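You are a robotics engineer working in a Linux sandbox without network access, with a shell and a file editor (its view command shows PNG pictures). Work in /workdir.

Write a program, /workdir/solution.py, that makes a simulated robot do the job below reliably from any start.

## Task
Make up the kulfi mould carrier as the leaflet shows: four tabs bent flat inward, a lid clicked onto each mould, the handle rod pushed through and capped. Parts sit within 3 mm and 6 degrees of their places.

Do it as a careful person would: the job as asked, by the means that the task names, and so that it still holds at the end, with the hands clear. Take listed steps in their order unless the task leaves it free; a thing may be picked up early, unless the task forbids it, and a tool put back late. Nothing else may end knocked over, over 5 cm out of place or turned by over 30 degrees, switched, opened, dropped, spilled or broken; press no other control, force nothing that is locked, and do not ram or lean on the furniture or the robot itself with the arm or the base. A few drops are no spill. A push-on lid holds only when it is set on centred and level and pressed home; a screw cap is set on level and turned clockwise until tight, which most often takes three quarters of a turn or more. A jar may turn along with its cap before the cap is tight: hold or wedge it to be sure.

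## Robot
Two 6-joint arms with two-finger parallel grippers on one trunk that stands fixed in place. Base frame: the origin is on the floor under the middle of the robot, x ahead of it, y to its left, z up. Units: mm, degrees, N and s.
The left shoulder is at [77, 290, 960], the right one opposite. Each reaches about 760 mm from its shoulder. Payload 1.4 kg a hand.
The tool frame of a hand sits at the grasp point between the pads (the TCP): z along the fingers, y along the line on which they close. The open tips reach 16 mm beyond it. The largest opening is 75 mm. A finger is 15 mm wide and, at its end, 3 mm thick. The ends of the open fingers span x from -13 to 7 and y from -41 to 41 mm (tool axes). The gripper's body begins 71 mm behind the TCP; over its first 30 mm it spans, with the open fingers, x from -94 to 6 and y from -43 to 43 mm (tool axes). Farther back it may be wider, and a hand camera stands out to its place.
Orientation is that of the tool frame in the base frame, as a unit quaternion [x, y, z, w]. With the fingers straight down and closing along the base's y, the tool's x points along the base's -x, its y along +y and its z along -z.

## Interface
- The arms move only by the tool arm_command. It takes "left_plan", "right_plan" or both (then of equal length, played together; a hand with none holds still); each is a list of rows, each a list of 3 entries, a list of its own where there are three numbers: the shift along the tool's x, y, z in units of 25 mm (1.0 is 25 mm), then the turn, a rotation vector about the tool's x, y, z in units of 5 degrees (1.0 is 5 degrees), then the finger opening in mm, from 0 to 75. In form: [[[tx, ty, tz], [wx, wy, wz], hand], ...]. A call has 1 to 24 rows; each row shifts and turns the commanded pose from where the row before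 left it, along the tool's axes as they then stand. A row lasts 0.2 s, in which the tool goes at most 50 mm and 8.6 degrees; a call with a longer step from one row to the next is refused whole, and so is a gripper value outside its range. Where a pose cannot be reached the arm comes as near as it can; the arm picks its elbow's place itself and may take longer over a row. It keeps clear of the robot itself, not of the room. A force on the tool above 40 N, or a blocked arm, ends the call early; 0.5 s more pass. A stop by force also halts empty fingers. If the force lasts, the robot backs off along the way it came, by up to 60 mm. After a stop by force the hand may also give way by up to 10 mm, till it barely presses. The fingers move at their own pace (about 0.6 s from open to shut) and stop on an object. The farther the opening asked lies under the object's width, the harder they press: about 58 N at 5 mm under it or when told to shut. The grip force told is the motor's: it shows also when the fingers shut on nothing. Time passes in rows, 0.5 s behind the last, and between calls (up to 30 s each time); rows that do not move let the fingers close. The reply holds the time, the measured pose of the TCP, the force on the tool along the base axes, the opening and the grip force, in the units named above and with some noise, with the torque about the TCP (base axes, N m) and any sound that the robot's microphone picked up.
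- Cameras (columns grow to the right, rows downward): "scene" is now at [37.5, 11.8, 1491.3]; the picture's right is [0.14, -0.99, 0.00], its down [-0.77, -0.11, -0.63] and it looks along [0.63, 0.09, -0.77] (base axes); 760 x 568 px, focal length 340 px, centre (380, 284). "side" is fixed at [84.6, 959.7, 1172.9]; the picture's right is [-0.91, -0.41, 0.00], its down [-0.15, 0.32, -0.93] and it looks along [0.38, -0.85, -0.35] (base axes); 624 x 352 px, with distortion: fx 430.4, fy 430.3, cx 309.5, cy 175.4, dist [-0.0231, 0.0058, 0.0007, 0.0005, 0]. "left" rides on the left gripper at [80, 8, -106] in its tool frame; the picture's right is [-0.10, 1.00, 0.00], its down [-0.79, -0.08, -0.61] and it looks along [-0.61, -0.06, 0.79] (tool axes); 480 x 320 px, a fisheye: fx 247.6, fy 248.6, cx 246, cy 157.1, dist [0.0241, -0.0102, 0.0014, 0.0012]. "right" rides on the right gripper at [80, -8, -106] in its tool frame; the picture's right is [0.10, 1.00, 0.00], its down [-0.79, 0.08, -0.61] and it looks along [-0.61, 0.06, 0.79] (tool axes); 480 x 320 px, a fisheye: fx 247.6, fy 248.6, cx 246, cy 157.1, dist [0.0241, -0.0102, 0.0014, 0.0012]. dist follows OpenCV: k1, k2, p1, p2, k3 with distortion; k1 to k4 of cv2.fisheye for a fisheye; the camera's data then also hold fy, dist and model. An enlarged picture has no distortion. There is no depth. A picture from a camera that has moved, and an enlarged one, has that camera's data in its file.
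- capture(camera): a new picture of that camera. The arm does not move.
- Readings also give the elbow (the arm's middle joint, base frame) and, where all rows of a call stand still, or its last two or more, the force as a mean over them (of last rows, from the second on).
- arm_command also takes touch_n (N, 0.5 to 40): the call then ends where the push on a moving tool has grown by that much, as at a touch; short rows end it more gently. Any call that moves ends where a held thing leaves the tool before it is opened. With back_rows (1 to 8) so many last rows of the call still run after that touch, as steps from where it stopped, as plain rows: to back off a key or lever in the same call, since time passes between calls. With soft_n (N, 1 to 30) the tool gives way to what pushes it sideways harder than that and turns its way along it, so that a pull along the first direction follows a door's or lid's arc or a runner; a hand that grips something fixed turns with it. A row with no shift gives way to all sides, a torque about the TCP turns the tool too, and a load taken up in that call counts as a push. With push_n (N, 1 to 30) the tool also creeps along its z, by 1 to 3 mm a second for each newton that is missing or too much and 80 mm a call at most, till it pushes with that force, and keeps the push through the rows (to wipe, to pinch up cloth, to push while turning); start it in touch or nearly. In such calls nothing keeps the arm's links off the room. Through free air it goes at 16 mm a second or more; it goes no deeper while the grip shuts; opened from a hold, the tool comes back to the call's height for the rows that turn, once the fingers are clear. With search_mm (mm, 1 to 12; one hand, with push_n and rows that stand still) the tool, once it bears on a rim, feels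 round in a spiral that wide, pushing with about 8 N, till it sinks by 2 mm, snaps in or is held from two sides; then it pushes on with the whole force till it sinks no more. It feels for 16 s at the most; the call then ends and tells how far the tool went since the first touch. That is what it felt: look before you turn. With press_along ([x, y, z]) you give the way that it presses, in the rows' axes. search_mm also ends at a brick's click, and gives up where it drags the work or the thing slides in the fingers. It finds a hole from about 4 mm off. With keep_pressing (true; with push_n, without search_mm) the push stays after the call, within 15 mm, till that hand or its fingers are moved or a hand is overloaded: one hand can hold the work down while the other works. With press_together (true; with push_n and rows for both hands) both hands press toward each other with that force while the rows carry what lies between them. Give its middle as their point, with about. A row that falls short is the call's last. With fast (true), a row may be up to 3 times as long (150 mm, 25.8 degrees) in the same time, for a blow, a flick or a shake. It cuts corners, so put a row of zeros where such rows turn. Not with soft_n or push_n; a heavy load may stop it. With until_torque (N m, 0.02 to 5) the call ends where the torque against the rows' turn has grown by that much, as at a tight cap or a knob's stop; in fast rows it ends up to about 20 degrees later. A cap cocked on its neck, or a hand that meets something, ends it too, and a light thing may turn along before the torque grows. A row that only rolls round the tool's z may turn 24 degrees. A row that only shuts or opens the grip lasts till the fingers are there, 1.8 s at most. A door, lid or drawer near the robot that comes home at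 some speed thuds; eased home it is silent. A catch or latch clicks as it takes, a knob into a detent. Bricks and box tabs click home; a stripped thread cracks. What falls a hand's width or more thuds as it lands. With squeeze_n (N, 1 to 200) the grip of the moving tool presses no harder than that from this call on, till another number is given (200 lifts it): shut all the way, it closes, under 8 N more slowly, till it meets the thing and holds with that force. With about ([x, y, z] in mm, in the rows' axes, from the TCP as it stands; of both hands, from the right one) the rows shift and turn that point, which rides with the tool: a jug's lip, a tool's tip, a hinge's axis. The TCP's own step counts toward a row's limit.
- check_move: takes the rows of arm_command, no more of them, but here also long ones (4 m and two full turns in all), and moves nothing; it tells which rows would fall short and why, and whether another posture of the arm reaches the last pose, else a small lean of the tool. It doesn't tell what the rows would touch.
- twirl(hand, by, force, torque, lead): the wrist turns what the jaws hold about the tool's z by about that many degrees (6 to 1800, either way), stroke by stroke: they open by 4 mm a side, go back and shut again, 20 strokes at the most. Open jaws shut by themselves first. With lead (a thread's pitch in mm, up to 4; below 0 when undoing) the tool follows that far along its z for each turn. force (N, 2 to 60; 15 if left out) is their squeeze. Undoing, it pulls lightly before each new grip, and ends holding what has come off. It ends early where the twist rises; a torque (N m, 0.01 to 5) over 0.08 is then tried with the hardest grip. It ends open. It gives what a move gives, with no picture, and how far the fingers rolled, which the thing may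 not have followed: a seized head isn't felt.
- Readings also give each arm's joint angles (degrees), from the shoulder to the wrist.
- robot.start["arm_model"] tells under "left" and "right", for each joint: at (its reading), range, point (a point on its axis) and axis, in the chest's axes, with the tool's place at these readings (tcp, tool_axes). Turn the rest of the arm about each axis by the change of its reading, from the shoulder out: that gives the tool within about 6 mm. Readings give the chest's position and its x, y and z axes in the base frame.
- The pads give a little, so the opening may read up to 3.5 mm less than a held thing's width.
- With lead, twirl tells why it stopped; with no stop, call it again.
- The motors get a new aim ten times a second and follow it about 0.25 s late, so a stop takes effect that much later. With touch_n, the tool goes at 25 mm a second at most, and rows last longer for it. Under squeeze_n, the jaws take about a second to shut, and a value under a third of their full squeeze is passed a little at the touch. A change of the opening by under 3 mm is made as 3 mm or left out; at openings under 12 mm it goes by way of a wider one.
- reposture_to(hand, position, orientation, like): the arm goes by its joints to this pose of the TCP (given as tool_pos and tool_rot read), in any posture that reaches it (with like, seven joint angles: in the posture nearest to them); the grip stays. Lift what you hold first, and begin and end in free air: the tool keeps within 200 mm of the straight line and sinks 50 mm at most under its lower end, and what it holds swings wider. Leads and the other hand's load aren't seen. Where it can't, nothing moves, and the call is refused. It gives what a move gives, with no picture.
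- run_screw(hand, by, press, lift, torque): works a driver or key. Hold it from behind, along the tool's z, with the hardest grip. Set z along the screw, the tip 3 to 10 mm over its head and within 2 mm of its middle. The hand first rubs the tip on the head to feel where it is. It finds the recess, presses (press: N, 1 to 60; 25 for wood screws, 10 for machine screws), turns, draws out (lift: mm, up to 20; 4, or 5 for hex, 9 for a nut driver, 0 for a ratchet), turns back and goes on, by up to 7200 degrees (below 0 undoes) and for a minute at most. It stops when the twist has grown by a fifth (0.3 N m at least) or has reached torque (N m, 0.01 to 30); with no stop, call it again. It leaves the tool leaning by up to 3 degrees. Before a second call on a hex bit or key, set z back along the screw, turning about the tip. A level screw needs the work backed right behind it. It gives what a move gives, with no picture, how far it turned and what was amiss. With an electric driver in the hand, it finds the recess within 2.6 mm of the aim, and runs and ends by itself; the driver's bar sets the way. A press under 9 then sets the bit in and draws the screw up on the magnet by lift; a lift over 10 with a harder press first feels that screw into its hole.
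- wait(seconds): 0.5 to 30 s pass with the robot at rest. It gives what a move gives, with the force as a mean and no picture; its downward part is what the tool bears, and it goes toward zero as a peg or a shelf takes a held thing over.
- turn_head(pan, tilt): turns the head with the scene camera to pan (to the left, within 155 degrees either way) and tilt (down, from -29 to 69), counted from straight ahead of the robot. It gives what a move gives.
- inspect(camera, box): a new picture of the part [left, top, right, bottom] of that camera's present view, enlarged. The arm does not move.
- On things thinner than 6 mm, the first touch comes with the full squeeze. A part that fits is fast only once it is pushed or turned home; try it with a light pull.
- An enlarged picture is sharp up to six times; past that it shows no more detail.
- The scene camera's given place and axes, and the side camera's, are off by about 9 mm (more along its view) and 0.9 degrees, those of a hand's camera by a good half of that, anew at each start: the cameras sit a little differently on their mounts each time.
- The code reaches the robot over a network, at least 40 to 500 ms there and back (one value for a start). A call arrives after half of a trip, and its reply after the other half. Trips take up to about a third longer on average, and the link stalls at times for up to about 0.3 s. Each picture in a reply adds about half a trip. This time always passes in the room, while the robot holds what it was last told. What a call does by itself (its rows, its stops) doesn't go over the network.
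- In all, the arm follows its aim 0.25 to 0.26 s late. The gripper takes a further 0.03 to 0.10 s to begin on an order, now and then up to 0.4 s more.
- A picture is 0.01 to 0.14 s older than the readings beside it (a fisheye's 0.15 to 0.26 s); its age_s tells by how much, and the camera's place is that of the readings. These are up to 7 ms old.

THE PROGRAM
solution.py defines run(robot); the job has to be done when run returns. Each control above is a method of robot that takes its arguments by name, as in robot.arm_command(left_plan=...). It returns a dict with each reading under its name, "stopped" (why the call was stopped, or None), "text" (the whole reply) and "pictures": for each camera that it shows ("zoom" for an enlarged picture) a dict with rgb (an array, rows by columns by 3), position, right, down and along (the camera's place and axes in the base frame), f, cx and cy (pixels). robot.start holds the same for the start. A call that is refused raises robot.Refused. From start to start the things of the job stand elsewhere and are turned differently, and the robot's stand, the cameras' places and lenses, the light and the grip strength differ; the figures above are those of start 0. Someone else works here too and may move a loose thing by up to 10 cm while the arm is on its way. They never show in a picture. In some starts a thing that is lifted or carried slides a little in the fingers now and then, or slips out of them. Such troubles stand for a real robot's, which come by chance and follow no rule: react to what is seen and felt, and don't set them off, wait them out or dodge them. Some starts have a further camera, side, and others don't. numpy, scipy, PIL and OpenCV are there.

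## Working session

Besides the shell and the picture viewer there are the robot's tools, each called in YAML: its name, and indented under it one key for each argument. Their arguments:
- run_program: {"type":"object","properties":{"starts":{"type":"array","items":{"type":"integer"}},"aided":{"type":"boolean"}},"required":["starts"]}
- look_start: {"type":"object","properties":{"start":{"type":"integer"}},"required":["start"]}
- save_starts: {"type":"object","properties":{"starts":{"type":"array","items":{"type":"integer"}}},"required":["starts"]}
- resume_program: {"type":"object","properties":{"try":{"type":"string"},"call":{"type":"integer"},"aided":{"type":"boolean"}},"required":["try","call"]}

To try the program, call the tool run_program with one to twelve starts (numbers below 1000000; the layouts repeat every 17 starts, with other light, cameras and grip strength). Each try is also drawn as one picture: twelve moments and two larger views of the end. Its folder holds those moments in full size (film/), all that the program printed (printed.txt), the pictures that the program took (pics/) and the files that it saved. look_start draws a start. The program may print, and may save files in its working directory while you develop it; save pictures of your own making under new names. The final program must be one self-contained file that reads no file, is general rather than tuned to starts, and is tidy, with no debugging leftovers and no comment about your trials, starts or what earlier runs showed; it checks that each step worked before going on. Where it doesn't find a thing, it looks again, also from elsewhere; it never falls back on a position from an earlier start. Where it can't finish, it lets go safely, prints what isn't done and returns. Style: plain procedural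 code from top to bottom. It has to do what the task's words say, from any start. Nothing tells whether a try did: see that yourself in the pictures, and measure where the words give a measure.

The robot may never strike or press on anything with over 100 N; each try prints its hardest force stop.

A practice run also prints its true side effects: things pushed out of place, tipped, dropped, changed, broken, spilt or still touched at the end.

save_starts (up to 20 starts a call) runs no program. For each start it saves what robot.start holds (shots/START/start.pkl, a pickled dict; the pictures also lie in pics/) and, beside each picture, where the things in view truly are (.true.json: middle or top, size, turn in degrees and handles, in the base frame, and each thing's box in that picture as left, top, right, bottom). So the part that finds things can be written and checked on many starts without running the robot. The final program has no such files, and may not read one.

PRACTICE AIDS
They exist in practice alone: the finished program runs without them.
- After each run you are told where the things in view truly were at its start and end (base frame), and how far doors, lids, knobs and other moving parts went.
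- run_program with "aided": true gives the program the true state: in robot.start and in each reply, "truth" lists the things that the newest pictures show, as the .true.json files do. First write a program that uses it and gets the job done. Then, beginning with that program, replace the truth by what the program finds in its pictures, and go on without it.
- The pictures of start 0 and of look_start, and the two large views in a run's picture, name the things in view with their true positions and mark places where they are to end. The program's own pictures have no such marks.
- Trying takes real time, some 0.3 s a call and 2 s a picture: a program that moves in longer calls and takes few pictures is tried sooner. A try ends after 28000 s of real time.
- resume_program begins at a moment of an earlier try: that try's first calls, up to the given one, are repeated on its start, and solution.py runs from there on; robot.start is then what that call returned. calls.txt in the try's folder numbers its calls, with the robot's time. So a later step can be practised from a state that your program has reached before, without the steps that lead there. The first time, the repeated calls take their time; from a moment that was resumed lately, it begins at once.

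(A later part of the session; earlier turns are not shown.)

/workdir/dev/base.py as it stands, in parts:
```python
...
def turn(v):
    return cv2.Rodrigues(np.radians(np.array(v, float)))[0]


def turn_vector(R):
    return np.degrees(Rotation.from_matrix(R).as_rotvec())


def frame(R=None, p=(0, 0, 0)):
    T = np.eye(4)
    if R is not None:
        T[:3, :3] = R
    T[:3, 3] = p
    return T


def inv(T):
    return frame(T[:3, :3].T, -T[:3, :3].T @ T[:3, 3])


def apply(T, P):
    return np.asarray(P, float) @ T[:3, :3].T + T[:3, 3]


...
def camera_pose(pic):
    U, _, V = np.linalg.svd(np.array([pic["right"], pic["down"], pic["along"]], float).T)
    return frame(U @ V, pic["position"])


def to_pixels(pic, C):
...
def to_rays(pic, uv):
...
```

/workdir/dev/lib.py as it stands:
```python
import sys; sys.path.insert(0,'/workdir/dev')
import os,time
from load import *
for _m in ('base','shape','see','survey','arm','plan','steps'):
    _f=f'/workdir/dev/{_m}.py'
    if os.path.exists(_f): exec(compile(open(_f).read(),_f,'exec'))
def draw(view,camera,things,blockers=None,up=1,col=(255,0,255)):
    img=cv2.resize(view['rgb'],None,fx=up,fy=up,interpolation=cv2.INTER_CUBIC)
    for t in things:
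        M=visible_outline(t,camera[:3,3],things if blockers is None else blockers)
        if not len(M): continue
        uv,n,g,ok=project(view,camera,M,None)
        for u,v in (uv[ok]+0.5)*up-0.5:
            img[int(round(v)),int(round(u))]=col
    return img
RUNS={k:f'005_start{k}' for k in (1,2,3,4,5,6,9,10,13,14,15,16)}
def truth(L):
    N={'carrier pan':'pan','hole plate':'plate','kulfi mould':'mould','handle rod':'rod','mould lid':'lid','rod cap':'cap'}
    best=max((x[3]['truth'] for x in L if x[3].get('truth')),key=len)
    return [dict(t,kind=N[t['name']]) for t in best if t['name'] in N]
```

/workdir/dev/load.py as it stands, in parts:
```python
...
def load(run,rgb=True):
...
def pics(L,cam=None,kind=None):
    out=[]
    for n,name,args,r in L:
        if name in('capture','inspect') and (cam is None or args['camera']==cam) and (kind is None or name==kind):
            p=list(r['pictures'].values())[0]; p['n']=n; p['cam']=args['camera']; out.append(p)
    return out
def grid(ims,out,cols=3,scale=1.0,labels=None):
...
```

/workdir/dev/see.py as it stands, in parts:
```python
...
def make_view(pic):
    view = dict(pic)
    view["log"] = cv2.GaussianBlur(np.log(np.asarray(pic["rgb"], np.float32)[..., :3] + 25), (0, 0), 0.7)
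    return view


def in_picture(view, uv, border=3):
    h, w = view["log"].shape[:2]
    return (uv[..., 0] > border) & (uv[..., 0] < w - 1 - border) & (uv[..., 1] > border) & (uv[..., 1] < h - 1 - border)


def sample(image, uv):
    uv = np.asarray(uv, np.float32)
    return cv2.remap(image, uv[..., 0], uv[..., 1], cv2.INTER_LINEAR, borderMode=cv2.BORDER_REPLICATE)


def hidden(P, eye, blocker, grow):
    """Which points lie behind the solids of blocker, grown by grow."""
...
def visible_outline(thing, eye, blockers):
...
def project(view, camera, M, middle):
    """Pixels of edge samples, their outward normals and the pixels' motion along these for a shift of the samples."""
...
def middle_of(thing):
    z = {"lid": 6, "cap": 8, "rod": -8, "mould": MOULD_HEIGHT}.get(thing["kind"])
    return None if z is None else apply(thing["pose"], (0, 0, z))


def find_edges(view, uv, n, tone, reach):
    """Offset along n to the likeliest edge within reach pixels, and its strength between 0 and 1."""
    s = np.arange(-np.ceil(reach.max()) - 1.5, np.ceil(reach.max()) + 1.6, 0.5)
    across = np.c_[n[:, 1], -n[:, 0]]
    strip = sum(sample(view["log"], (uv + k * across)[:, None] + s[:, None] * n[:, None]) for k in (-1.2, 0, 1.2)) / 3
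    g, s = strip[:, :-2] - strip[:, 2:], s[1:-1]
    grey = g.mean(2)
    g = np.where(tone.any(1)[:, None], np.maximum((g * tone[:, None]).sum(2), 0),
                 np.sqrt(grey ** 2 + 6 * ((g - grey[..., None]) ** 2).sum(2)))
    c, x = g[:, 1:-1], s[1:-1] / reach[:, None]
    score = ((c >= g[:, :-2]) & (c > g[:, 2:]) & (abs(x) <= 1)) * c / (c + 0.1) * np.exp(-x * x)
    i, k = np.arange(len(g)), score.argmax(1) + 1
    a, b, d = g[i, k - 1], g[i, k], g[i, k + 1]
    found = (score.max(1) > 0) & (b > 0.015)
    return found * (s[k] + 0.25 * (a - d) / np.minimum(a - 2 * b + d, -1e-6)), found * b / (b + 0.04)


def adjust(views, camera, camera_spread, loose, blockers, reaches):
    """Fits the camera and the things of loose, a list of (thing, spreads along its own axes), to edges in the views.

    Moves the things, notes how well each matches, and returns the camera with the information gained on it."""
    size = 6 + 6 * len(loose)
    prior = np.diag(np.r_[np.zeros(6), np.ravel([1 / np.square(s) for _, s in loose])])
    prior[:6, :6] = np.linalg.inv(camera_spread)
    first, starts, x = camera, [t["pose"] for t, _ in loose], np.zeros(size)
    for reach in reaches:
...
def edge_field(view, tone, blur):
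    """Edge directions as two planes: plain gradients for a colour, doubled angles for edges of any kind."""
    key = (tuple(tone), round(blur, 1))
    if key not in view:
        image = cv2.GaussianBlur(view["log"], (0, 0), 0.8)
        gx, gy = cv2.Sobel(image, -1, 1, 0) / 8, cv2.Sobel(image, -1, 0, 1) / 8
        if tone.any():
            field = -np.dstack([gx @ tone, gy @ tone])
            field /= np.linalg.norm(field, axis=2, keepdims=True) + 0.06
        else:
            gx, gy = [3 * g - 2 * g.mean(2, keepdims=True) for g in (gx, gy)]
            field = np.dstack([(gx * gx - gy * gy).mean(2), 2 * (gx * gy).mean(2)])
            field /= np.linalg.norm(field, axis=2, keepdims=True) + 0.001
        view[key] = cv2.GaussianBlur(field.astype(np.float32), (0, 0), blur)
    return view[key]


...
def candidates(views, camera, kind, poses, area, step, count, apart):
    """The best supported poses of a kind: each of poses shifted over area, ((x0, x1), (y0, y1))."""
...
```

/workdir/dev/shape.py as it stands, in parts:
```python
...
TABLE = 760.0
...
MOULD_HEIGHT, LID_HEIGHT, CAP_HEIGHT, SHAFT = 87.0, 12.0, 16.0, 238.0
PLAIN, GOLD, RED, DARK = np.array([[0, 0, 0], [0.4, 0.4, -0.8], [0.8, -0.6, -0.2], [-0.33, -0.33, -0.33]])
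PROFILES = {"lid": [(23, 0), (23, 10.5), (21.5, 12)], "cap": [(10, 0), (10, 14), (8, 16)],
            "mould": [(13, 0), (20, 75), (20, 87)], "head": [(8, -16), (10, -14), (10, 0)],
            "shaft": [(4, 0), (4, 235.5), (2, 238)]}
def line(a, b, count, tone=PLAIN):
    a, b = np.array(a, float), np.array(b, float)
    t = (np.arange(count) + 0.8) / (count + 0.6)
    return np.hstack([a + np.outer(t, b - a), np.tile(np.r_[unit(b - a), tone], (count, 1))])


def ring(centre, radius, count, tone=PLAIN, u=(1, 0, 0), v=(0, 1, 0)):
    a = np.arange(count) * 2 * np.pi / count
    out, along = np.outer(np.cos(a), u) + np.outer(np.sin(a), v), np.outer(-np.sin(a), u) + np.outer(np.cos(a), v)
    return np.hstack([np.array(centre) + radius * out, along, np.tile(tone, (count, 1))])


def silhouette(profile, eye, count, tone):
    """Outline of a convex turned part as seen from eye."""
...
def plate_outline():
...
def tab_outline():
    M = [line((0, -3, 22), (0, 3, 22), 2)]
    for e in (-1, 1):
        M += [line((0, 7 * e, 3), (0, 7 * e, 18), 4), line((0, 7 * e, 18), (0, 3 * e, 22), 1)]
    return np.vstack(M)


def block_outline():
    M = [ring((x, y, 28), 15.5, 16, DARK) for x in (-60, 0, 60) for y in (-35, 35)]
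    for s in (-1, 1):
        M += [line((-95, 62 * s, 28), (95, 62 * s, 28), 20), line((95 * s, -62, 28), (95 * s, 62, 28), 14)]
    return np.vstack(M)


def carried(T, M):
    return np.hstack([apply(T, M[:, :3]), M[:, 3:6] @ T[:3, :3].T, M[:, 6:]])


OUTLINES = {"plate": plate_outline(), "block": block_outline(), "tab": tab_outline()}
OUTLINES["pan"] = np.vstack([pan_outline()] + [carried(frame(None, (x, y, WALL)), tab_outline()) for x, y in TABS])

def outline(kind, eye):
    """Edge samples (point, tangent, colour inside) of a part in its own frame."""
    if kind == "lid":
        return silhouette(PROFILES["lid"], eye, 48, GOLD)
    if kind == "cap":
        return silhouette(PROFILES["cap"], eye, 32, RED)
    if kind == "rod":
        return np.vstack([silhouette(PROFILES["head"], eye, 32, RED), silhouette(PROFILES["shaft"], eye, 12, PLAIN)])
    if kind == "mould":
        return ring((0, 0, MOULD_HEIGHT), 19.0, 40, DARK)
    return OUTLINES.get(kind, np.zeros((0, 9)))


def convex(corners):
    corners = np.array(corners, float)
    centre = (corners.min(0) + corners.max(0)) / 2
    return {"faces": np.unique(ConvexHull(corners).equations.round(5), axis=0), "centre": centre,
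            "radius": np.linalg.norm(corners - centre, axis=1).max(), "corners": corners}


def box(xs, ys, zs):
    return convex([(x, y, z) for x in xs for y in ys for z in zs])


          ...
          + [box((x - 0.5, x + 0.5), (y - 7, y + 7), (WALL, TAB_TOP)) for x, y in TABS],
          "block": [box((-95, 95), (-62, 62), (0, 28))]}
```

View /workdir/dev/a.png

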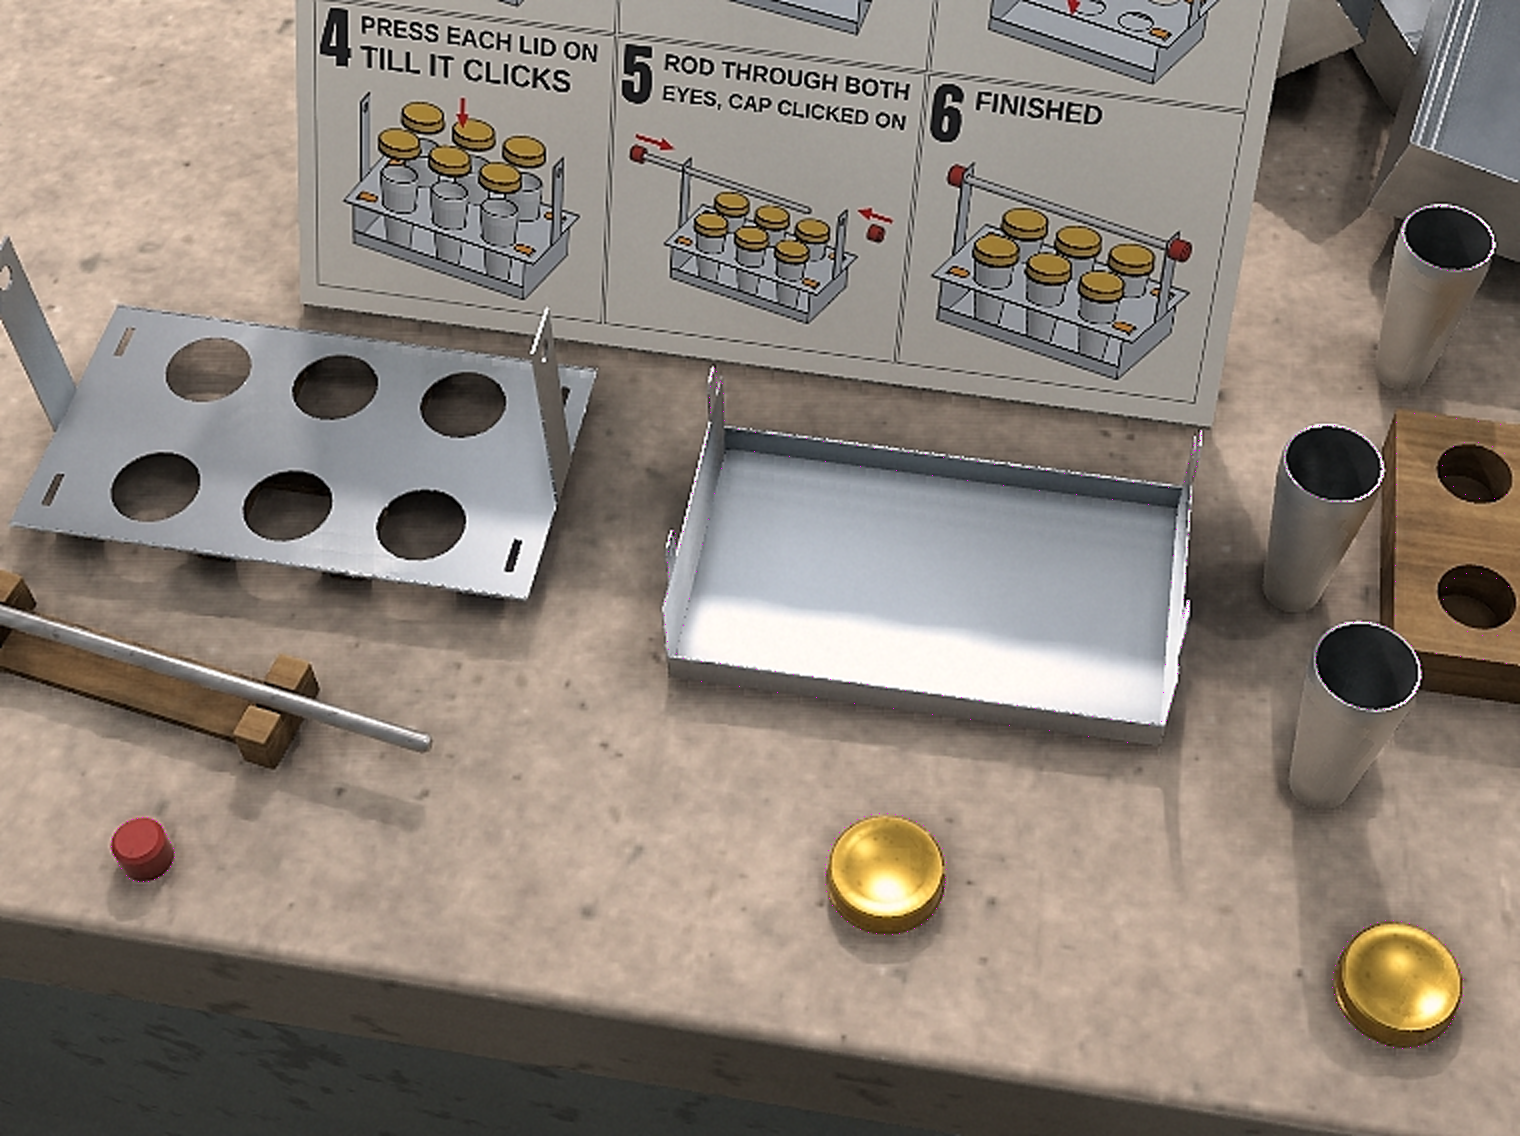

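```bash
cd /workdir && cat > dev/t9.py <<'E'
from lib import *
import lib,pickle
from scipy.optimize import minimize
D=pickle.load(open('truecam.pkl','rb'))
VV={k:[make_view(p) for p in pics(load(RUNS[k]),'scene','inspect')] for k in D}
FIX=np.eye(6)*1e-8
def score(kind,fun,sig):
    tot=0;n0=0
    for k,(C,W,b) in D.items():
        for t in W+[b]:
            if t['kind']!=kind: continue
            M=carried(t['pose'],fun(apply(inv(t['pose']),C[:3,3])))
            for v in VV[k]:
                uv,n,g,ok=project(v,C,M,middle_of(t))
                if ok.sum()<4: continue
                sc=np.linalg.norm(g[ok],axis=1)
                off,w=find_edges(v,uv[ok],n[ok],M[ok,6:],np.full(ok.sum(),max(2.5,sig*3)))
                tot+=(w*np.exp(-0.5*(off/sig)**2)).sum();n0+=ok.sum()
    return tot/n0
def fit(kind,make,x0,sigs,step=1.0):
    x=np.array(x0,float)
    for sig in sigs:
        r=minimize(lambda x:-score(kind,lambda e:make(x,e),sig),x,method='Nelder-Mead',options=dict(maxfev=45*len(x),xatol=.03,fatol=1e-4,initial_simplex=np.vstack([x,x+np.eye(len(x))*step*sig])))
        x=r.x;print(kind,sig,x,-r.fun)
def block(x,e):
    hr,hx,hy,h,l,w=x
    M = [ring((a, b, h), hr, 16, DARK) for a in (-hx, 0, hx) for b in (-hy, hy)]
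    for s in (-1, 1): M += [line((-l, w * s, h), (l, w * s, h), 20), line((l * s, -w, h), (l * s, w, h), 14)]
    return np.vstack(M)
fit('mould',lambda x,e:ring((0,0,x[1]),x[0],40,DARK),[18.5,87],[1])
fit('lid',lambda x,e:silhouette([(x[0],x[3]),(x[0],12-x[1]),(x[2],12)],e,48,GOLD),[23,1.5,21.5,0],[1])
fit('cap',lambda x,e:silhouette([(x[0],x[3]),(x[0],16-x[1]),(x[2],16)],e,48,RED),[10,2,8,0],[1])
fit('block',block,[15.5,60,35,28,95,62],[3,1.2])
E
cd dev && time python t9.py
```

```text
mould 1 [18.04 87.82] 0.7583213661583862
lid 1 [22.39  2.1  21.81 -0.48] 0.6759975135268187
cap 1 [9.7  1.86 8.18 0.17] 0.6750404371683136
block 3 [15.65 62.11 32.06 28.93 95.37 62.72] 0.8680969334009089
block 1.2 [15.64 62.17 32.12 28.91 95.25 62.74] 0.8503494119799406
real	0m24.309s
user	0m24.070s
sys	0m0.330s
```

```bash
cd /workdir && python - <<'E'
s=open('/workdir/dev/see.py').read()
old=s[s.index('def find_edges'):s.index('def adjust')]
new='''def find_edges(view, uv, n, tone, reach):
    """Offset along n to the likeliest edge within reach pixels, and its strength between 0 and 1."""
    s = np.arange(-np.ceil(reach.max()) - 3, np.ceil(reach.max()) + 3.1, 0.5)
    across = np.c_[n[:, 1], -n[:, 0]]
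    strip = sum(sample(view["soft"], (uv + k * across)[:, None] + s[:, None] * n[:, None]) for k in (-1.2, 0, 1.2)) / 3
    plain, g, s = strip[:, :-2] - strip[:, 2:], np.log(strip[:, :-2] / strip[:, 2:]), s[1:-1]
    grey = g.mean(2)
    g = np.where(tone.any(1)[:, None], np.maximum((g * tone[:, None]).sum(2), 0),
                 np.sqrt(grey ** 2 + 6 * ((g - grey[..., None]) ** 2).sum(2)))
    x = s / reach[:, None]
    score = ((g >= np.roll(g, 1, 1)) & (g > np.roll(g, -1, 1)) & (abs(x) <= 1)) * g / (g + 0.1) * np.exp(-x * x)
    i, k = np.arange(len(g)), np.clip(score.argmax(1), 3, len(s) - 4)
    strength = g[i, k] * (score.max(1) > 0) * (g[i, k] > 0.015)
    slope = (plain * plain[i, k][:, None]).sum(2)
    k = k - 2 + slope[i[:, None], k[:, None] + np.arange(-2, 3)].argmax(1)
    a, b, c = slope[i, k - 1], slope[i, k], slope[i, k + 1]
    return s[k] + np.clip(0.25 * (a - c) / np.minimum(a - 2 * b + c, -1e-6), -0.3, 0.3), strength / (strength + 0.04)


'''
s=s.replace(old,new)
s=s.replace('''    view["log"] = cv2.GaussianBlur(np.log(np.asarray(pic["rgb"], np.float32)[..., :3] + 25), (0, 0), 0.7)''','''    view["soft"] = cv2.GaussianBlur(np.asarray(pic["rgb"], np.float32)[..., :3] + 25, (0, 0), 0.7)''')
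s=s.replace('h, w = view["log"].shape','h, w = view["soft"].shape').replace('cv2.GaussianBlur(view["log"], (0, 0), 0.8)','cv2.GaussianBlur(np.log(view["soft"]), (0, 0), 0.8)')
open('/workdir/dev/see.py','w').write(s)
s=open('/workdir/dev/shape.py').read()
s=s.replace('''ring((x, y, 28), 15.5, 16, DARK) for x in (-60, 0, 60) for y in (-35, 35)''','''ring((x, y, 28), 16, 16, DARK) for x in (-62, 0, 62) for y in (-32, 32)''').replace('19.0, 40, DARK','18.5, 40, DARK')
open('/workdir/dev/shape.py','w').write(s)
E
cd dev; sed -i 's/\[round(w\[.match.\],2) for w in W\]/np.array([w["match"] for w in W])/' t8.py; sed -i 's/\[15.5,60,35,28,95,62\],\[3,1.2\]/[15.5,62,32,28,95,62],[1.2]/' t9.py; python t8.py | grep -v block; python t9.py
```

```text
1 [-1.99 -2.41 -4.21  0.27 -0.18  0.18] [0.81 1.   0.85 0.82 1.   0.72 1.   0.61 0.67 0.49 0.66 0.52 0.53 1.  ]
2 [  1.07   7.12 -15.84   0.29   0.25  -0.15] [0.73 0.93 0.57 0.53 0.82 0.5  0.74 0.49 0.59 0.47 0.44 0.59 0.3  0.57]
3 [-21.67  -5.43  29.46   0.29   0.55   0.16] [0.85 1.   0.68 1.   1.   1.   0.97 0.72 0.69 0.8  0.81 0.82 0.62 1.  ]
4 [-5.41 -3.96 -4.4   0.81  0.12 -0.18] [0.88 1.   1.   1.   1.   1.   1.   0.74 0.7  0.85 0.72 0.82 0.85 1.  ]
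5 [-6.28 -1.23 12.93  0.29 -0.06  0.43] [0.82 0.62 0.61 0.6  0.85 0.71 0.85 0.62 0.46 0.49 0.7  0.52 0.6  1.  ]
6 [-14.38   7.94   6.36   0.35   0.39   0.4 ] [0.82 0.53 0.57 0.51 0.65 1.   0.62 0.49 0.65 0.65 0.59 0.59 0.54 1.  ]
9 [ 2.6  -3.57 -3.02  0.93  0.14 -0.32] [0.88 1.   1.   1.   1.   1.   0.9  0.81 0.8  0.69 0.54 0.69 0.75 1.  ]
10 [ 2.94 -4.06 -7.5   0.55 -1.47 -0.06] [0.87 1.   1.   1.   0.97 1.   0.81 0.66 0.68 0.41 0.84 0.73 0.68 0.99]
13 [-4.96  1.04 -3.33  0.4   0.24  0.69] [0.86 0.92 0.62 0.93 1.   0.75 0.6  0.55 0.57 0.48 0.69 0.42 0.65 1.  ]
14 [ 1.75  5.65  3.16 -0.62 -0.52 -0.26] [0.8  0.78 0.53 0.6  0.91 0.81 0.5  0.65 0.54 0.62 0.48 0.5  0.67 0.95]
15 [ 4.45 -0.53 -6.06 -0.17 -0.09  0.44] [0.81 1.   1.   1.   1.   1.   1.   0.74 0.76 0.71 0.81 0.82 0.46 1.  ]
16 [ 8.67 10.22 -5.12 -0.82 -0.64 -0.63] [0.89 1.   1.   1.   1.   1.   1.   0.64 0.61 0.72 0.71 0.74 0.57 0.97]
mould 1 [18.05 87.32] 0.8899604269263797
lid 1 [22.57  3.25 21.29 -0.35] 0.6622480470884848
cap 1 [ 9.76  1.72  8.28 -0.24] 0.6987197992596043
block 1.2 [15.7  62.15 32.09 28.08 95.24 62.73] 0.8582542132366942
```

```bash
cd /workdir && sed -i 's/18.5, 40, DARK/18.0, 40, DARK/' dev/shape.py && cat > dev/t10.py <<'E'
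from lib import *
import pickle
D=pickle.load(open('truecam.pkl','rb'))
ims=[]
for k in (1,4,10,16):
    C,W,b=D[k];V=[make_view(p) for p in pics(load(RUNS[k]),'scene','inspect')]
    for t in [w for w in W if w['kind']=='lid'][:4]:
        for v in V:
            M=visible_outline(t,C[:3,3],[]);uv,n,g,ok=project(v,C,M,middle_of(t))
            if ok.all():
                off,w=find_edges(v,uv,n,M[:,6:],np.full(len(uv),3.))
                c=uv.mean(0).astype(int)-45;im=np.pad(v['rgb'],((50,50),(50,50),(0,0)))[c[1]+50:c[1]+140,c[0]+50:c[0]+140]
                im=cv2.resize(im,None,fx=4,fy=4,interpolation=cv2.INTER_CUBIC)
                for p,q in zip(uv,uv+off[:,None]*n):
                    cv2.circle(im,tuple(np.round((p-c+.5)*4-.5).astype(int)),1,(0,255,255),-1);cv2.circle(im,tuple(np.round((q-c+.5)*4-.5).astype(int)),1,(255,0,255),-1)
                ims.append(im);break
grid(ims[::2],'a.png',4)
E
cd dev; python t10.py
```

```text
(no output)
```

View /workdir/dev/a.png

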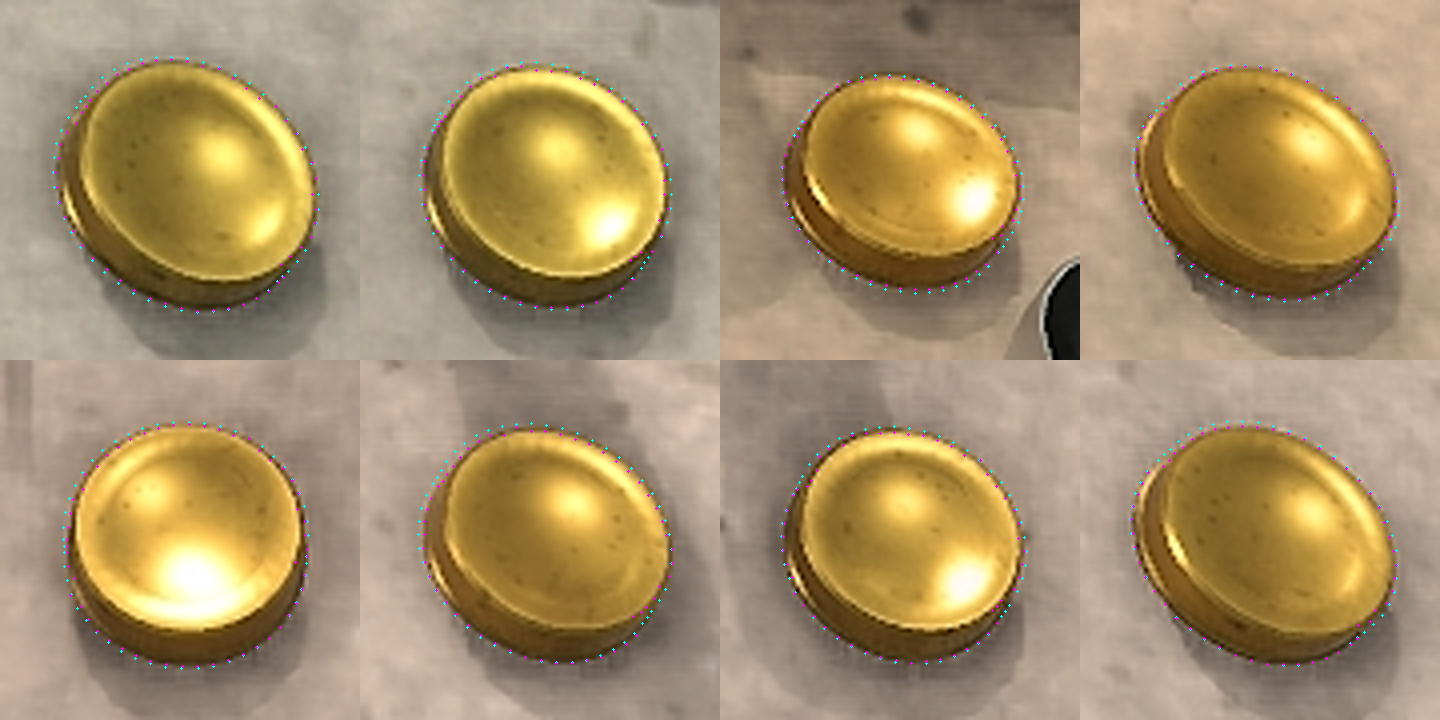

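```bash
cd /workdir/dev && python - <<'E'
s=open('t9.py').read()
s=s[:s.index("fit('mould'")]+"""fit('lid',lambda x,e:silhouette([(x[0],x[3]),(x[1],x[2])],e,48,GOLD),[22.8,21.5,11.8,0],[1])
"""
open('t9b.py','w').write(s)
E
python t8.py >/dev/null; python t9b.py
cat > t11.py <<'E'
from lib import *
import pickle
D=pickle.load(open('truecam.pkl','rb'))
# orthophoto-free measuring aid: draw grid of a vertical/horizontal plane
for k in (2,):
    C,W,b=D[k];L=load(RUNS[k]);S=make_view(pics(L,'scene','capture')[0])
    im=cv2.resize(S['rgb'][20:340,180:680],None,fx=3,fy=3,interpolation=cv2.INTER_CUBIC)
    Image.fromarray(im).save('a.png');print(C,b['pose'][:3,3],S['f'])
E
python t11.py
```

```text
lid 1 [22.77 22.06 10.55  0.18] 0.6747922598847265
[[   0.17   -0.81    0.56   34.  ]
 [  -0.98   -0.14    0.11   19.58]
 [  -0.01   -0.57   -0.82 1468.83]
 [   0.      0.      0.      1.  ]] [585.2  -25.3  760.04] 352.8
```

View /workdir/dev/a.png

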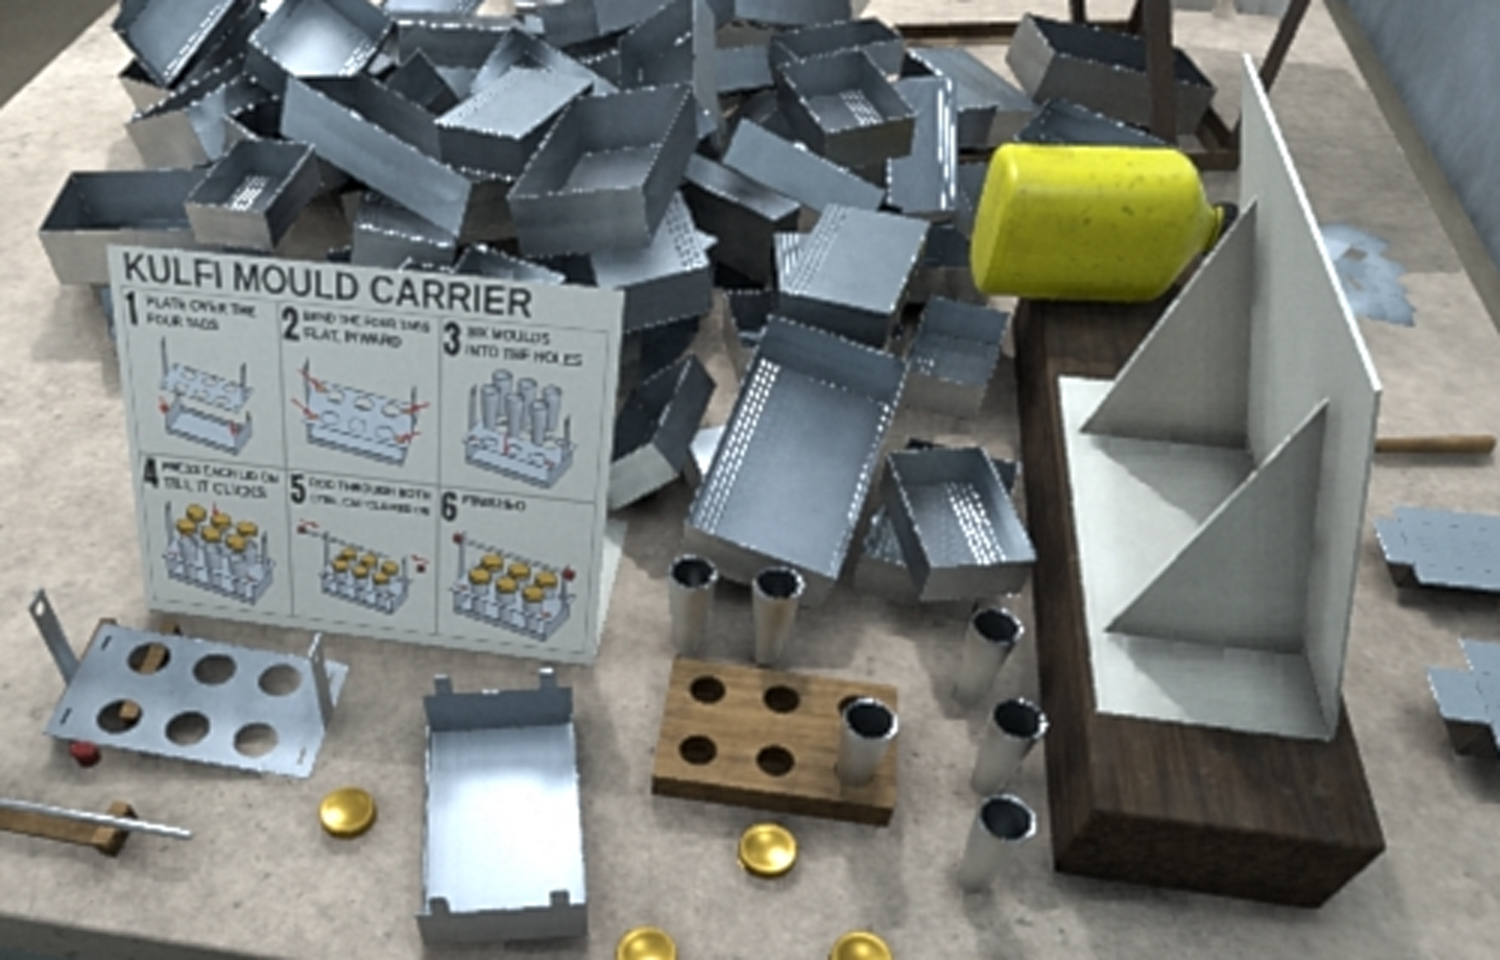

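```bash
cd /workdir/dev && cat > t11.py <<'E'
from lib import *
import pickle
D=pickle.load(open('truecam.pkl','rb'))
C,W,b=D[2];L=load(RUNS[2]);S=make_view(pics(L,'scene','capture')[0])
ray=lambda u,v:C[:3,:3]@to_rays(S,[(u+.5)/3-.5+180,(v+.5)/3-.5+20])
def hit(u,v,ax,val): r=ray(u,v);return C[:3,3]+r*(val-C[ax,3])/r[ax]
a,c=hit(148,611,2,761),hit(594,663,2,761);print('leaflet bottom',a,c,hit(108,246,1,a[1]),hit(625,291,1,c[1]))
a,c=hit(1055,868,2,760),hit(1318,907,2,760);t=hit(1072,812,0,a[0]);print('beam',a,c,t,hit(1385,850,0,c[0]),hit(1022,305,2,t[2]))
p,q=hit(1098,710,2,t[2]+3),hit(1335,738,2,t[2]+3);print('bracket',p,q,hit(1060,378,2,t[2]+3),hit(1380,388,0,q[0]),hit(1110,630,2,t[2]+3))
print('trays',hit(820,610,2,760),hit(930,605,2,760),hit(690,555,2,760),'edge',hit(0,915,2,760))
print(S['f'],b['pose'][:3,3])
E
python t11.py
```

```text
leaflet bottom [649.02 561.11 761.  ] [655.29 141.15 761.  ] [ 798.72  561.11 1023.63] [ 808.01  141.15 1019.61]
beam [ 508.09 -248.33  760.  ] [ 506.66 -440.94  760.  ] [ 508.09 -235.17  834.68] [ 506.66 -442.13  842.02] [1168.44 -231.6   834.68]
bracket [ 605.61 -260.53  837.68] [ 607.57 -432.26  837.68] [1036.49 -261.15  837.68] [ 607.57 -305.49 1119.65] [ 693.11 -277.45  837.68]
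trays [755.51 -53.18 760.  ] [ 778.99 -153.19  760.  ] [808.41  74.64 760.  ] edge [330.01 540.3  760.  ]
352.8 [585.2  -25.3  760.04]
```

```bash
cd /workdir/dev && python - <<'E'
s=open('shape.py').read()
s=s.replace('"lid": [(23, 0), (23, 10.5), (21.5, 12)], "cap": [(10, 0), (10, 14), (8, 16)]','"lid": [(22.8, 0), (22.1, 10.5), (20.5, 12)], "cap": [(9.8, 0), (9.8, 14.3), (8.2, 16)]')
s=s.replace('"head": [(8, -16), (10, -14), (10, 0)]','"head": [(8.2, -16), (9.8, -14.3), (9.8, 0)]')
s=s.replace('''ring((x, y, 28), 16, 16, DARK)''','''ring((x, y, 28), 15.8, 16, DARK)''').replace('(-95, 62 * s, 28), (95, 62 * s, 28), 20), line((95 * s, -62, 28), (95 * s, 62, 28)','(-95, 62.5 * s, 28), (95, 62.5 * s, 28), 20), line((95 * s, -62.5, 28), (95 * s, 62.5, 28)')
s=s.replace('''def carried(T, M):''','''def polygon_outline(corners, count):
    return np.vstack([line(a, b, count) for a, b in zip(corners, corners[1:])])


def carried(T, M):''')
s=s.replace('''OUTLINES = {"plate": plate_outline(), "block": block_outline(), "tab": tab_outline()}
''','''OUTLINES = {"plate": plate_outline(), "block": block_outline(), "tab": tab_outline(),
            "leaflet": polygon_outline([(0, -210, 1), (0, 210, 1), (150, 210, 260), (150, -210, 260), (0, -210, 1)], 16),
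            "beam": polygon_outline([(400, 100, 80), (0, 100, 80), (0, -100, 80), (0, -100, 0), (0, 100, 0), (400, 100, 0)], 14)}
''')
s=s.replace('''          "block": [box((-95, 95), (-62, 62), (0, 28))]}''','''          "block": [box((-95, 95), (-62.5, 62.5), (0, 28))],
          "leaflet": [convex([(x, y, z) for x, z in ((0, 0), (150, 260), (170, 0)) for y in (-210, 210)])],
          "beam": [box((0, 700), (-100, 100), (0, 84)),
                   convex([(x, y, z) for x in (100, 530) for y, z in ((85, 84), (-100, 84), (-100, 330))])]}''')
open('shape.py','w').write(s)
E
cat > survey.py <<'E'


# ---------------------------------------------------------------- finding the parts from the head

WORK_AREA = ((290, 790), (-520, 760))
STILL = np.eye(6) * 1e-8
STANDING = [10, 10, 0.05, 0.01, 0.01, 4]
SPREADS = {"plate": [10, 10, 3, 0.5, 3, 4], "mould": [10, 10, 3, 0.01, 0.01, 1], "rod": [3, 10, 10, 1, 4, 1]}
FILL = {"lid": (GOLD, 11, 17, 0.3), "cap": (RED, 15, 6, 0.3), "mould": (DARK, MOULD_HEIGHT, 13, 0.45)}


def upright(x, y, z=TABLE, yaw=0.0):
    return frame(turn([0, 0, yaw]), (x, y, z))


def has_its_colour(views, camera, thing, blockers):
    """Whether the inside of a lid, cap or mould's mouth is gold, red or dark, where it shows."""
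    tone, z, radius, least = FILL[thing["kind"]]
    P = apply(thing["pose"], np.vstack([ring((0, 0, z), radius * k, 12)[:, :3] for k in (0.5, 1)]))
    for b in blockers:
        if b is not thing:
            P = P[~hidden(P, camera[:3, 3], b, 1.0)]
    values = []
    for view in views:
        uv = to_pixels(view, apply(inv(camera), P))
        uv = uv[in_picture(view, uv)]
        if len(uv):
            usual = np.percentile(view["soft"][::8, ::8].reshape(-1, 3), 60, axis=0)
            values += list(np.log(sample(view["soft"], uv[None])[0] / usual) @ tone)
    return len(values) > 3 and np.percentile(values, 30) > least


def best_fit(views, camera, guesses, spread, blockers):
    for thing in guesses:
        adjust(views, camera, STILL, [(thing, spread)], blockers + [thing], [8, 6, 4, 3, 2, 1.5])
    return max(guesses, key=lambda t: t["match"] * min(t["seen"], 60), default={"match": 0})


def find_large(views, camera, kind, area, blockers, loose_height=False):
    yaws = range(-20, 21, 4) if kind in ("leaflet", "beam") else range(0, 180, 5)
    lies = ((0, 17), (6, 13), (-6, 13)) if kind == "plate" else ((0, 0),)
    poses = [frame(turn([0, 0, yaw]) @ turn([0, tilt, 0]), (0, 0, TABLE + z)) for yaw in yaws for tilt, z in lies]
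    guesses = candidates(views, camera, kind, poses, area, 8 if kind in ("leaflet", "beam") else 5, 4, 15)
    spread = np.maximum(SPREADS.get(kind, STANDING), [0, 0, 12, 1, 1, 0] if loose_height else 0)
    thing = best_fit(views, camera, guesses, spread, blockers)
    return thing if thing["match"] > 0.5 else None


def find_round(views, camera, kind, area, blockers, count):
    found = []
    for thing in candidates(views, camera, kind, [upright(0, 0)], area, 2.5, 30 if kind == "mould" else 2 * count + 2, 16):
        if has_its_colour(views, camera, thing, blockers):
            adjust(views, camera, STILL, [(thing, SPREADS.get(kind, STANDING))], blockers, [4, 3, 2, 1.5, 1.5])
            if thing["match"] > (0.7 if kind == "mould" else 0.4) and thing["seen"] > 9 and has_its_colour(views, camera, thing, blockers):
                found.append(thing)
    kept = []
    for thing in sorted(found, key=lambda t: -t["match"]):
        if all(np.linalg.norm((thing["pose"] - k["pose"])[:2, 3]) > 20 for k in kept):
            kept.append(thing)
    return kept[:count]


def find_rod(views, camera, area, blockers):
    guesses = []
    for spot in candidates(views, camera, "cap", [upright(0, 0, TABLE + 12)], area, 2.5, 5, 20):
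        x, y = spot["pose"][:2, 3]
        lying = [frame(turn([0, 0, yaw]) @ turn([0, 90, 0]), (0, 0, TABLE + 20)) for yaw in np.arange(0, 360, 2.0)]
        guesses += candidates(views, camera, "rod", lying, ((x - 16, x + 17), (y - 16, y + 17)), 3, 1, 10)
    rod = best_fit(views, camera, sorted(guesses, key=lambda t: -t["support"])[:3], SPREADS["rod"], blockers)
    return rod if rod["match"] > 0.45 else None


def level_camera(views, camera, things):
    """The head camera's true height and lean, from the sizes of parts that stand level on the table."""
    for thing in things:
        if thing["kind"] != "plate":
            p, R = thing["pose"][:3, 3], thing["pose"][:3, :3]
            p = p + (p - camera[:3, 3]) * (TABLE - p[2]) / (p[2] - camera[2, 3])
            thing["pose"] = upright(*p, np.degrees(np.arctan2(R[1, 0], R[0, 0])))
    loose = [(t, np.array(SPREADS.get(t["kind"], STANDING)) * [4, 4, 2, 1, 1, 1]) for t in things]
    return adjust(views, camera, np.diag([0.01, 0.01, 15, 1, 1, 0.001]) ** 2, loose, things, [6, 5, 4, 3, 2, 2, 1.5, 1.5])[0]
E
cat > t12.py <<'E'
from lib import *
import pickle
D=pickle.load(open('truecam.pkl','rb'))
OUT={}
for k in [int(a) for a in sys.argv[1:]] or RUNS:
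    t0=time.time()
    L=load(RUNS[k]);V=[make_view(p) for p in pics(L,'scene','inspect')];C=camera_pose(V[0]);T=truth(L);S=[make_view(pics(L,'scene','capture')[0])]
    pan=find_large(V,C,'pan',((380,680),(-150,420)),[],True)
    block=find_large(V,C,'block',((450,700),(-350,100)),[],True)
    plate=find_large(V,C,'plate',((400,680),(200,720)),[],True)
    W=[pan,block,plate];m0=[w['match'] for w in W]
    C=level_camera(V,C,W)
    leaf=find_large(S,C,'leaflet',((500,760),(0,500)),W);beam=find_large(S,C,'beam',((380,640),(-650,-200)),W)
    W+=[x for x in (leaf,beam) if x]
    W+=find_round(V,C,'mould',WORK_AREA,W,7)
    W+=find_round(V,C,'lid',WORK_AREA,W,7)
    W+=[find_rod(V,C,WORK_AREA,W)]
    W+=find_round(V,C,'cap',WORK_AREA,W,2)
    Ct=D[k][0];G=Ct@inv(C);rv=turn_vector(G[:3,:3])
    print(k,'%.0fs'%(time.time()-t0),'tilt err',rv[:2],'h err %.1f'%(C[2,3]-Ct[2,3]),np.array(m0),{kind:np.array([w['match'] for w in W if w['kind']==kind]) for kind in ('leaflet','beam','mould','lid','rod','cap')})
    Gp=frame(turn([0,0,rv[2]]));Gp[:2,3]=Ct[:2,3]-(Gp[:3,:3]@C[:3,3])[:2]
    E=[]
    for w in W:
        P=Gp@w['pose'];c=apply(P,(0,0,111)) if w['kind']=='rod' else apply(P,(0,0,47)) if w['kind']=='plate' else P[:3,3]
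        d=[c[:2]-t['centre'][:2] for t in T if t['kind']==w['kind']]
        if d: E.append(min(np.linalg.norm(x) for x in d))
    print('   err',np.array(E).round(1),'mz',np.array([w['pose'][2,3]-760 for w in W if w['kind'] in('mould','plate','rod')]).round(1),[(w['pose'][:3,3]-block['pose'][:3,3]).round(0)[:2] for w in (leaf,beam) if w])
    OUT[k]=(C,W,Gp)
if len(OUT)>5: pickle.dump(OUT,open('world.pkl','wb'))
grid([draw(S[0],C,W,up=2)[:700]],'a.png',1)
E
python t12.py
```

```text
1 17s tilt err [0.05 0.26] h err -3.7 [0.88 1.   0.98] {'leaflet': array([0.8]), 'beam': array([0.64]), 'mould': array([1., 1., 1., 1., 1., 1.]), 'lid': array([0.96, 0.93, 0.9 , 0.9 , 0.89, 0.84]), 'rod': array([0.84]), 'cap': array([1.])}
   err [2.3 2.1 1.5 2.1 2.  3.2 3.8 2.  2.7 2.4 2.  2.3 2.7 1.9 3.2 2.3] mz [16.4  1.  -0.2  1.  -1.  -1.2  2.6 17. ] [array([ 59., 369.]), array([ -79., -310.])]
2 16s tilt err [-0.07  0.07] h err -2.3 [0.89 0.89 0.95] {'leaflet': array([0.8]), 'beam': array([0.61]), 'mould': array([1., 1., 1., 1., 1., 1.]), 'lid': array([0.84, 0.84, 0.84, 0.83, 0.83, 0.67]), 'rod': array([0.82]), 'cap': array([0.81])}
   err [0.8 1.  0.9 1.1 4.9 1.5 4.4 3.7 1.3 0.9 0.5 1.7 1.2 1.  2.  0.3] mz [11.8 -1.4 -1.1 -0.6 -2.3 -4.6 -3.9 17.1] [array([ 67., 376.]), array([ -73., -320.])]
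3 16s tilt err [0.07 0.26] h err -4.5 [0.87 1.   0.97] {'leaflet': array([0.87]), 'beam': array([0.74]), 'mould': array([1., 1., 1., 1., 1., 1.]), 'lid': array([1.  , 0.97, 0.94, 0.94, 0.9 , 0.88]), 'rod': array([0.86]), 'cap': array([1.])}
   err [2.1 2.8 0.6 0.4 1.5 2.2 1.9 2.8 1.9 1.9 2.3 2.2 2.7 1.9 2.8 3.6] mz [13.   1.5  2.   0.4  1.9 -0.2 -0.3 16.1] [array([ 69., 376.]), array([ -76., -319.])]
4 17s tilt err [-0.02  0.31] h err -4.3 [0.93 0.91 0.98] {'leaflet': array([0.8]), 'beam': array([0.73]), 'mould': array([1., 1., 1., 1., 1., 1.]), 'lid': array([0.98, 0.96, 0.96, 0.96, 0.94, 0.94]), 'rod': array([0.79]), 'cap': array([1.])}
   err [3.3 2.2 1.3 2.4 2.5 4.7 2.  2.  2.4 3.  2.7 3.3 3.1 2.4 3.  2.4] mz [16.8  2.1  3.4  0.5  3.   1.3  0.6 17. ] [array([ 65., 404.]), array([ -75., -320.])]
5 17s tilt err [-0.09  0.17] h err -2.7 [0.87 1.   0.96] {'leaflet': array([0.8]), 'beam': array([0.64]), 'mould': array([1., 1., 1., 1., 1., 1.]), 'lid': array([0.89, 0.88, 0.87, 0.83, 0.83, 0.8 ]), 'rod': array([0.87]), 'cap': array([1.])}
   err [1.2 1.1 1.7 2.2 2.7 4.3 4.6 1.7 1.8 2.1 2.1 2.3 2.2 1.2 5.  2.1] mz [19.1  1.2 -0.8 -0.9 -2.7 -2.9 -0.5 17.5] [array([ 64., 349.]), array([ -99., -320.])]
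6 18s tilt err [0.   0.06] h err -1.1 [0.81 0.99 0.96] {'leaflet': array([0.78]), 'beam': array([0.59]), 'mould': array([1., 1., 1., 1., 1., 1.]), 'lid': array([0.94, 0.91, 0.91, 0.88, 0.87, 0.86]), 'rod': array([0.83]), 'cap': array([1.])}
   err [0.2 1.6 1.1 1.7 2.  2.6 4.4 3.  0.1 0.3 0.4 0.6 0.6 0.2 4.2 0.5] mz [15.2  1.5 -1.3 -1.6 -1.9 -3.8 -2.5 16. ] [array([ 68., 373.]), array([ -81., -310.])]
9 15s tilt err [-0.04  0.21] h err -3.2 [0.86 0.98 0.99] {'leaflet': array([0.89]), 'beam': array([0.81]), 'mould': array([1., 1., 1., 1., 1., 1.]), 'lid': array([0.95, 0.94, 0.93, 0.92, 0.91, 0.83]), 'rod': array([0.81]), 'cap': array([1.])}
   err [2.3 1.  1.3 0.8 1.4 2.1 0.7 1.9 1.6 1.6 1.6 1.8 2.3 1.5 4.1 2. ] mz [15.2  1.1  1.   0.1 -0.3  2.7  3.3 16.9] [array([ 67., 376.]), array([ -74., -319.])]
10 16s tilt err [-0.1  -0.07] h err 0.0 [0.9  0.98 0.95] {'leaflet': array([0.88]), 'beam': array([0.63]), 'mould': array([1.  , 1.  , 1.  , 1.  , 1.  , 0.97, 0.71]), 'lid': array([0.99, 0.97, 0.96, 0.94, 0.94, 0.78]), 'rod': array([0.86]), 'cap': array([0.99])}
   err [  1.1   1.8   1.4   3.2   2.7   1.1   2.2   3.  321.1   2.    1.9   1.2   2.    2.    1.7   2.4   1.7] mz [18.3 -1.6  1.2  1.8 -1.1  2.   2.1  0.2 18.3] [array([ 61., 359.]), array([ -81., -324.])]
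13 16s tilt err [-0.09 -0.  ] h err -0.0 [0.82 1.   0.97] {'leaflet': array([0.86]), 'beam': array([0.6]), 'mould': array([1., 1., 1., 1., 1., 1.]), 'lid': array([0.94, 0.92, 0.91, 0.9 , 0.89]), 'rod': array([0.82]), 'cap': array([1.])}
   err [0.9 0.8 1.8 1.1 0.9 1.2 1.2 2.9 1.7 1.9 1.6 1.  1.5 4.9 1.9] mz [18.5 -1.3  2.6  2.1 -0.4 -1.4 -2.8 16.8] [array([ 67., 416.]), array([ -82., -309.])]
14 16s tilt err [-0.09 -0.1 ] h err 0.4 [0.83 0.92 0.97] {'leaflet': array([0.8]), 'beam': array([0.73]), 'mould': array([1., 1., 1., 1., 1., 1.]), 'lid': array([0.93, 0.91, 0.87, 0.86, 0.84, 0.84]), 'rod': array([0.81]), 'cap': array([1.])}
   err [1.9 1.3 1.  2.1 2.6 2.7 2.8 1.5 2.1 2.6 1.6 1.4 2.  2.5 3.6 2. ] mz [18.3 -2.   0.1 -4.2 -4.   0.2 -2.  17. ] [array([ 64., 376.]), array([ -75., -321.])]
15 16s tilt err [-0.12  0.01] h err -0.8 [0.86 0.98 0.96] {'leaflet': array([0.79]), 'beam': array([0.63]), 'mould': array([1., 1., 1., 1., 1., 1.]), 'lid': array([0.97, 0.96, 0.95, 0.94, 0.93, 0.91]), 'rod': array([0.87]), 'cap': array([1.])}
   err [1.7 1.3 1.5 2.9 3.6 3.2 1.7 2.  1.7 1.5 1.6 1.3 1.9 1.5 3.9 1.4] mz [18.   1.5  1.   3.3  2.7  1.2 -0.  18.3] [array([ 72., 377.]), array([-101., -316.])]
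16 17s tilt err [0.03 0.19] h err -3.2 [0.94 1.   0.97] {'leaflet': array([0.8]), 'beam': array([0.7]), 'mould': array([1.  , 1.  , 1.  , 1.  , 1.  , 0.97]), 'lid': array([0.96, 0.96, 0.96, 0.96, 0.94, 0.93]), 'rod': array([0.86]), 'cap': array([0.99])}
   err [1.6 1.2 0.3 0.4 3.3 0.9 1.6 2.4 1.  1.3 1.4 1.4 1.2 1.2 3.7 1.8] mz [17.6  0.5  0.9  3.3  2.2  2.8  2.7 15.4] [array([ 56., 381.]), array([ -73., -321.])]
```

```bash
cd /workdir/dev && cat > t13.py <<'E'
from lib import *
import pickle
D=pickle.load(open('world.pkl','rb'));ims=[]
for k in (15,5,13,10):
    C,W,G=D[k];L=load(RUNS[k]);S=make_view(pics(L,'scene','capture')[0])
    im=cv2.resize(S['rgb'],None,fx=1.5,fy=1.5,interpolation=cv2.INTER_CUBIC)
    for t in W:
        if t['kind'] in('leaflet','beam','mould'):
            uv=project(S,C,visible_outline(t,C[:3,3],[]),None)[0]
            for p in uv: cv2.circle(im,tuple(((p+.5)*1.5-.5).round().astype(int)),1,(255,0,255),-1)
    ims.append(im[30:560,230:1030])
grid(ims,'a.png',2)
C,W,G=D[13];V=[make_view(p) for p in pics(load(RUNS[13]),'scene','inspect')]
for t in candidates(V,C,'lid',[upright(0,0)],WORK_AREA,2.5,10,16)[4:]:
    a=has_its_colour(V,C,t,W);adjust(V,C,STILL,[(t,STANDING)],W,[4,3,2,1.5]);print(t['pose'][:2,3],t['support'],a,t['match'],t['seen'],has_its_colour(V,C,t,W))
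E
python t13.py
```

```text
[ 390.62 -223.14] 0.47502938 True 0.8571428571428571 42 True
[712.55  72.75] 0.30546468 False 0.55 80 False
[775.  532.5] 0.2724903 False 0.0 0 False
[767.5 502.5] 0.23300423 False 0.0 0 False
[742.5 232.5] 0.23184827 False 0.0 0 False
[742.5 197.5] 0.22872889 False 0.0 0 False
```

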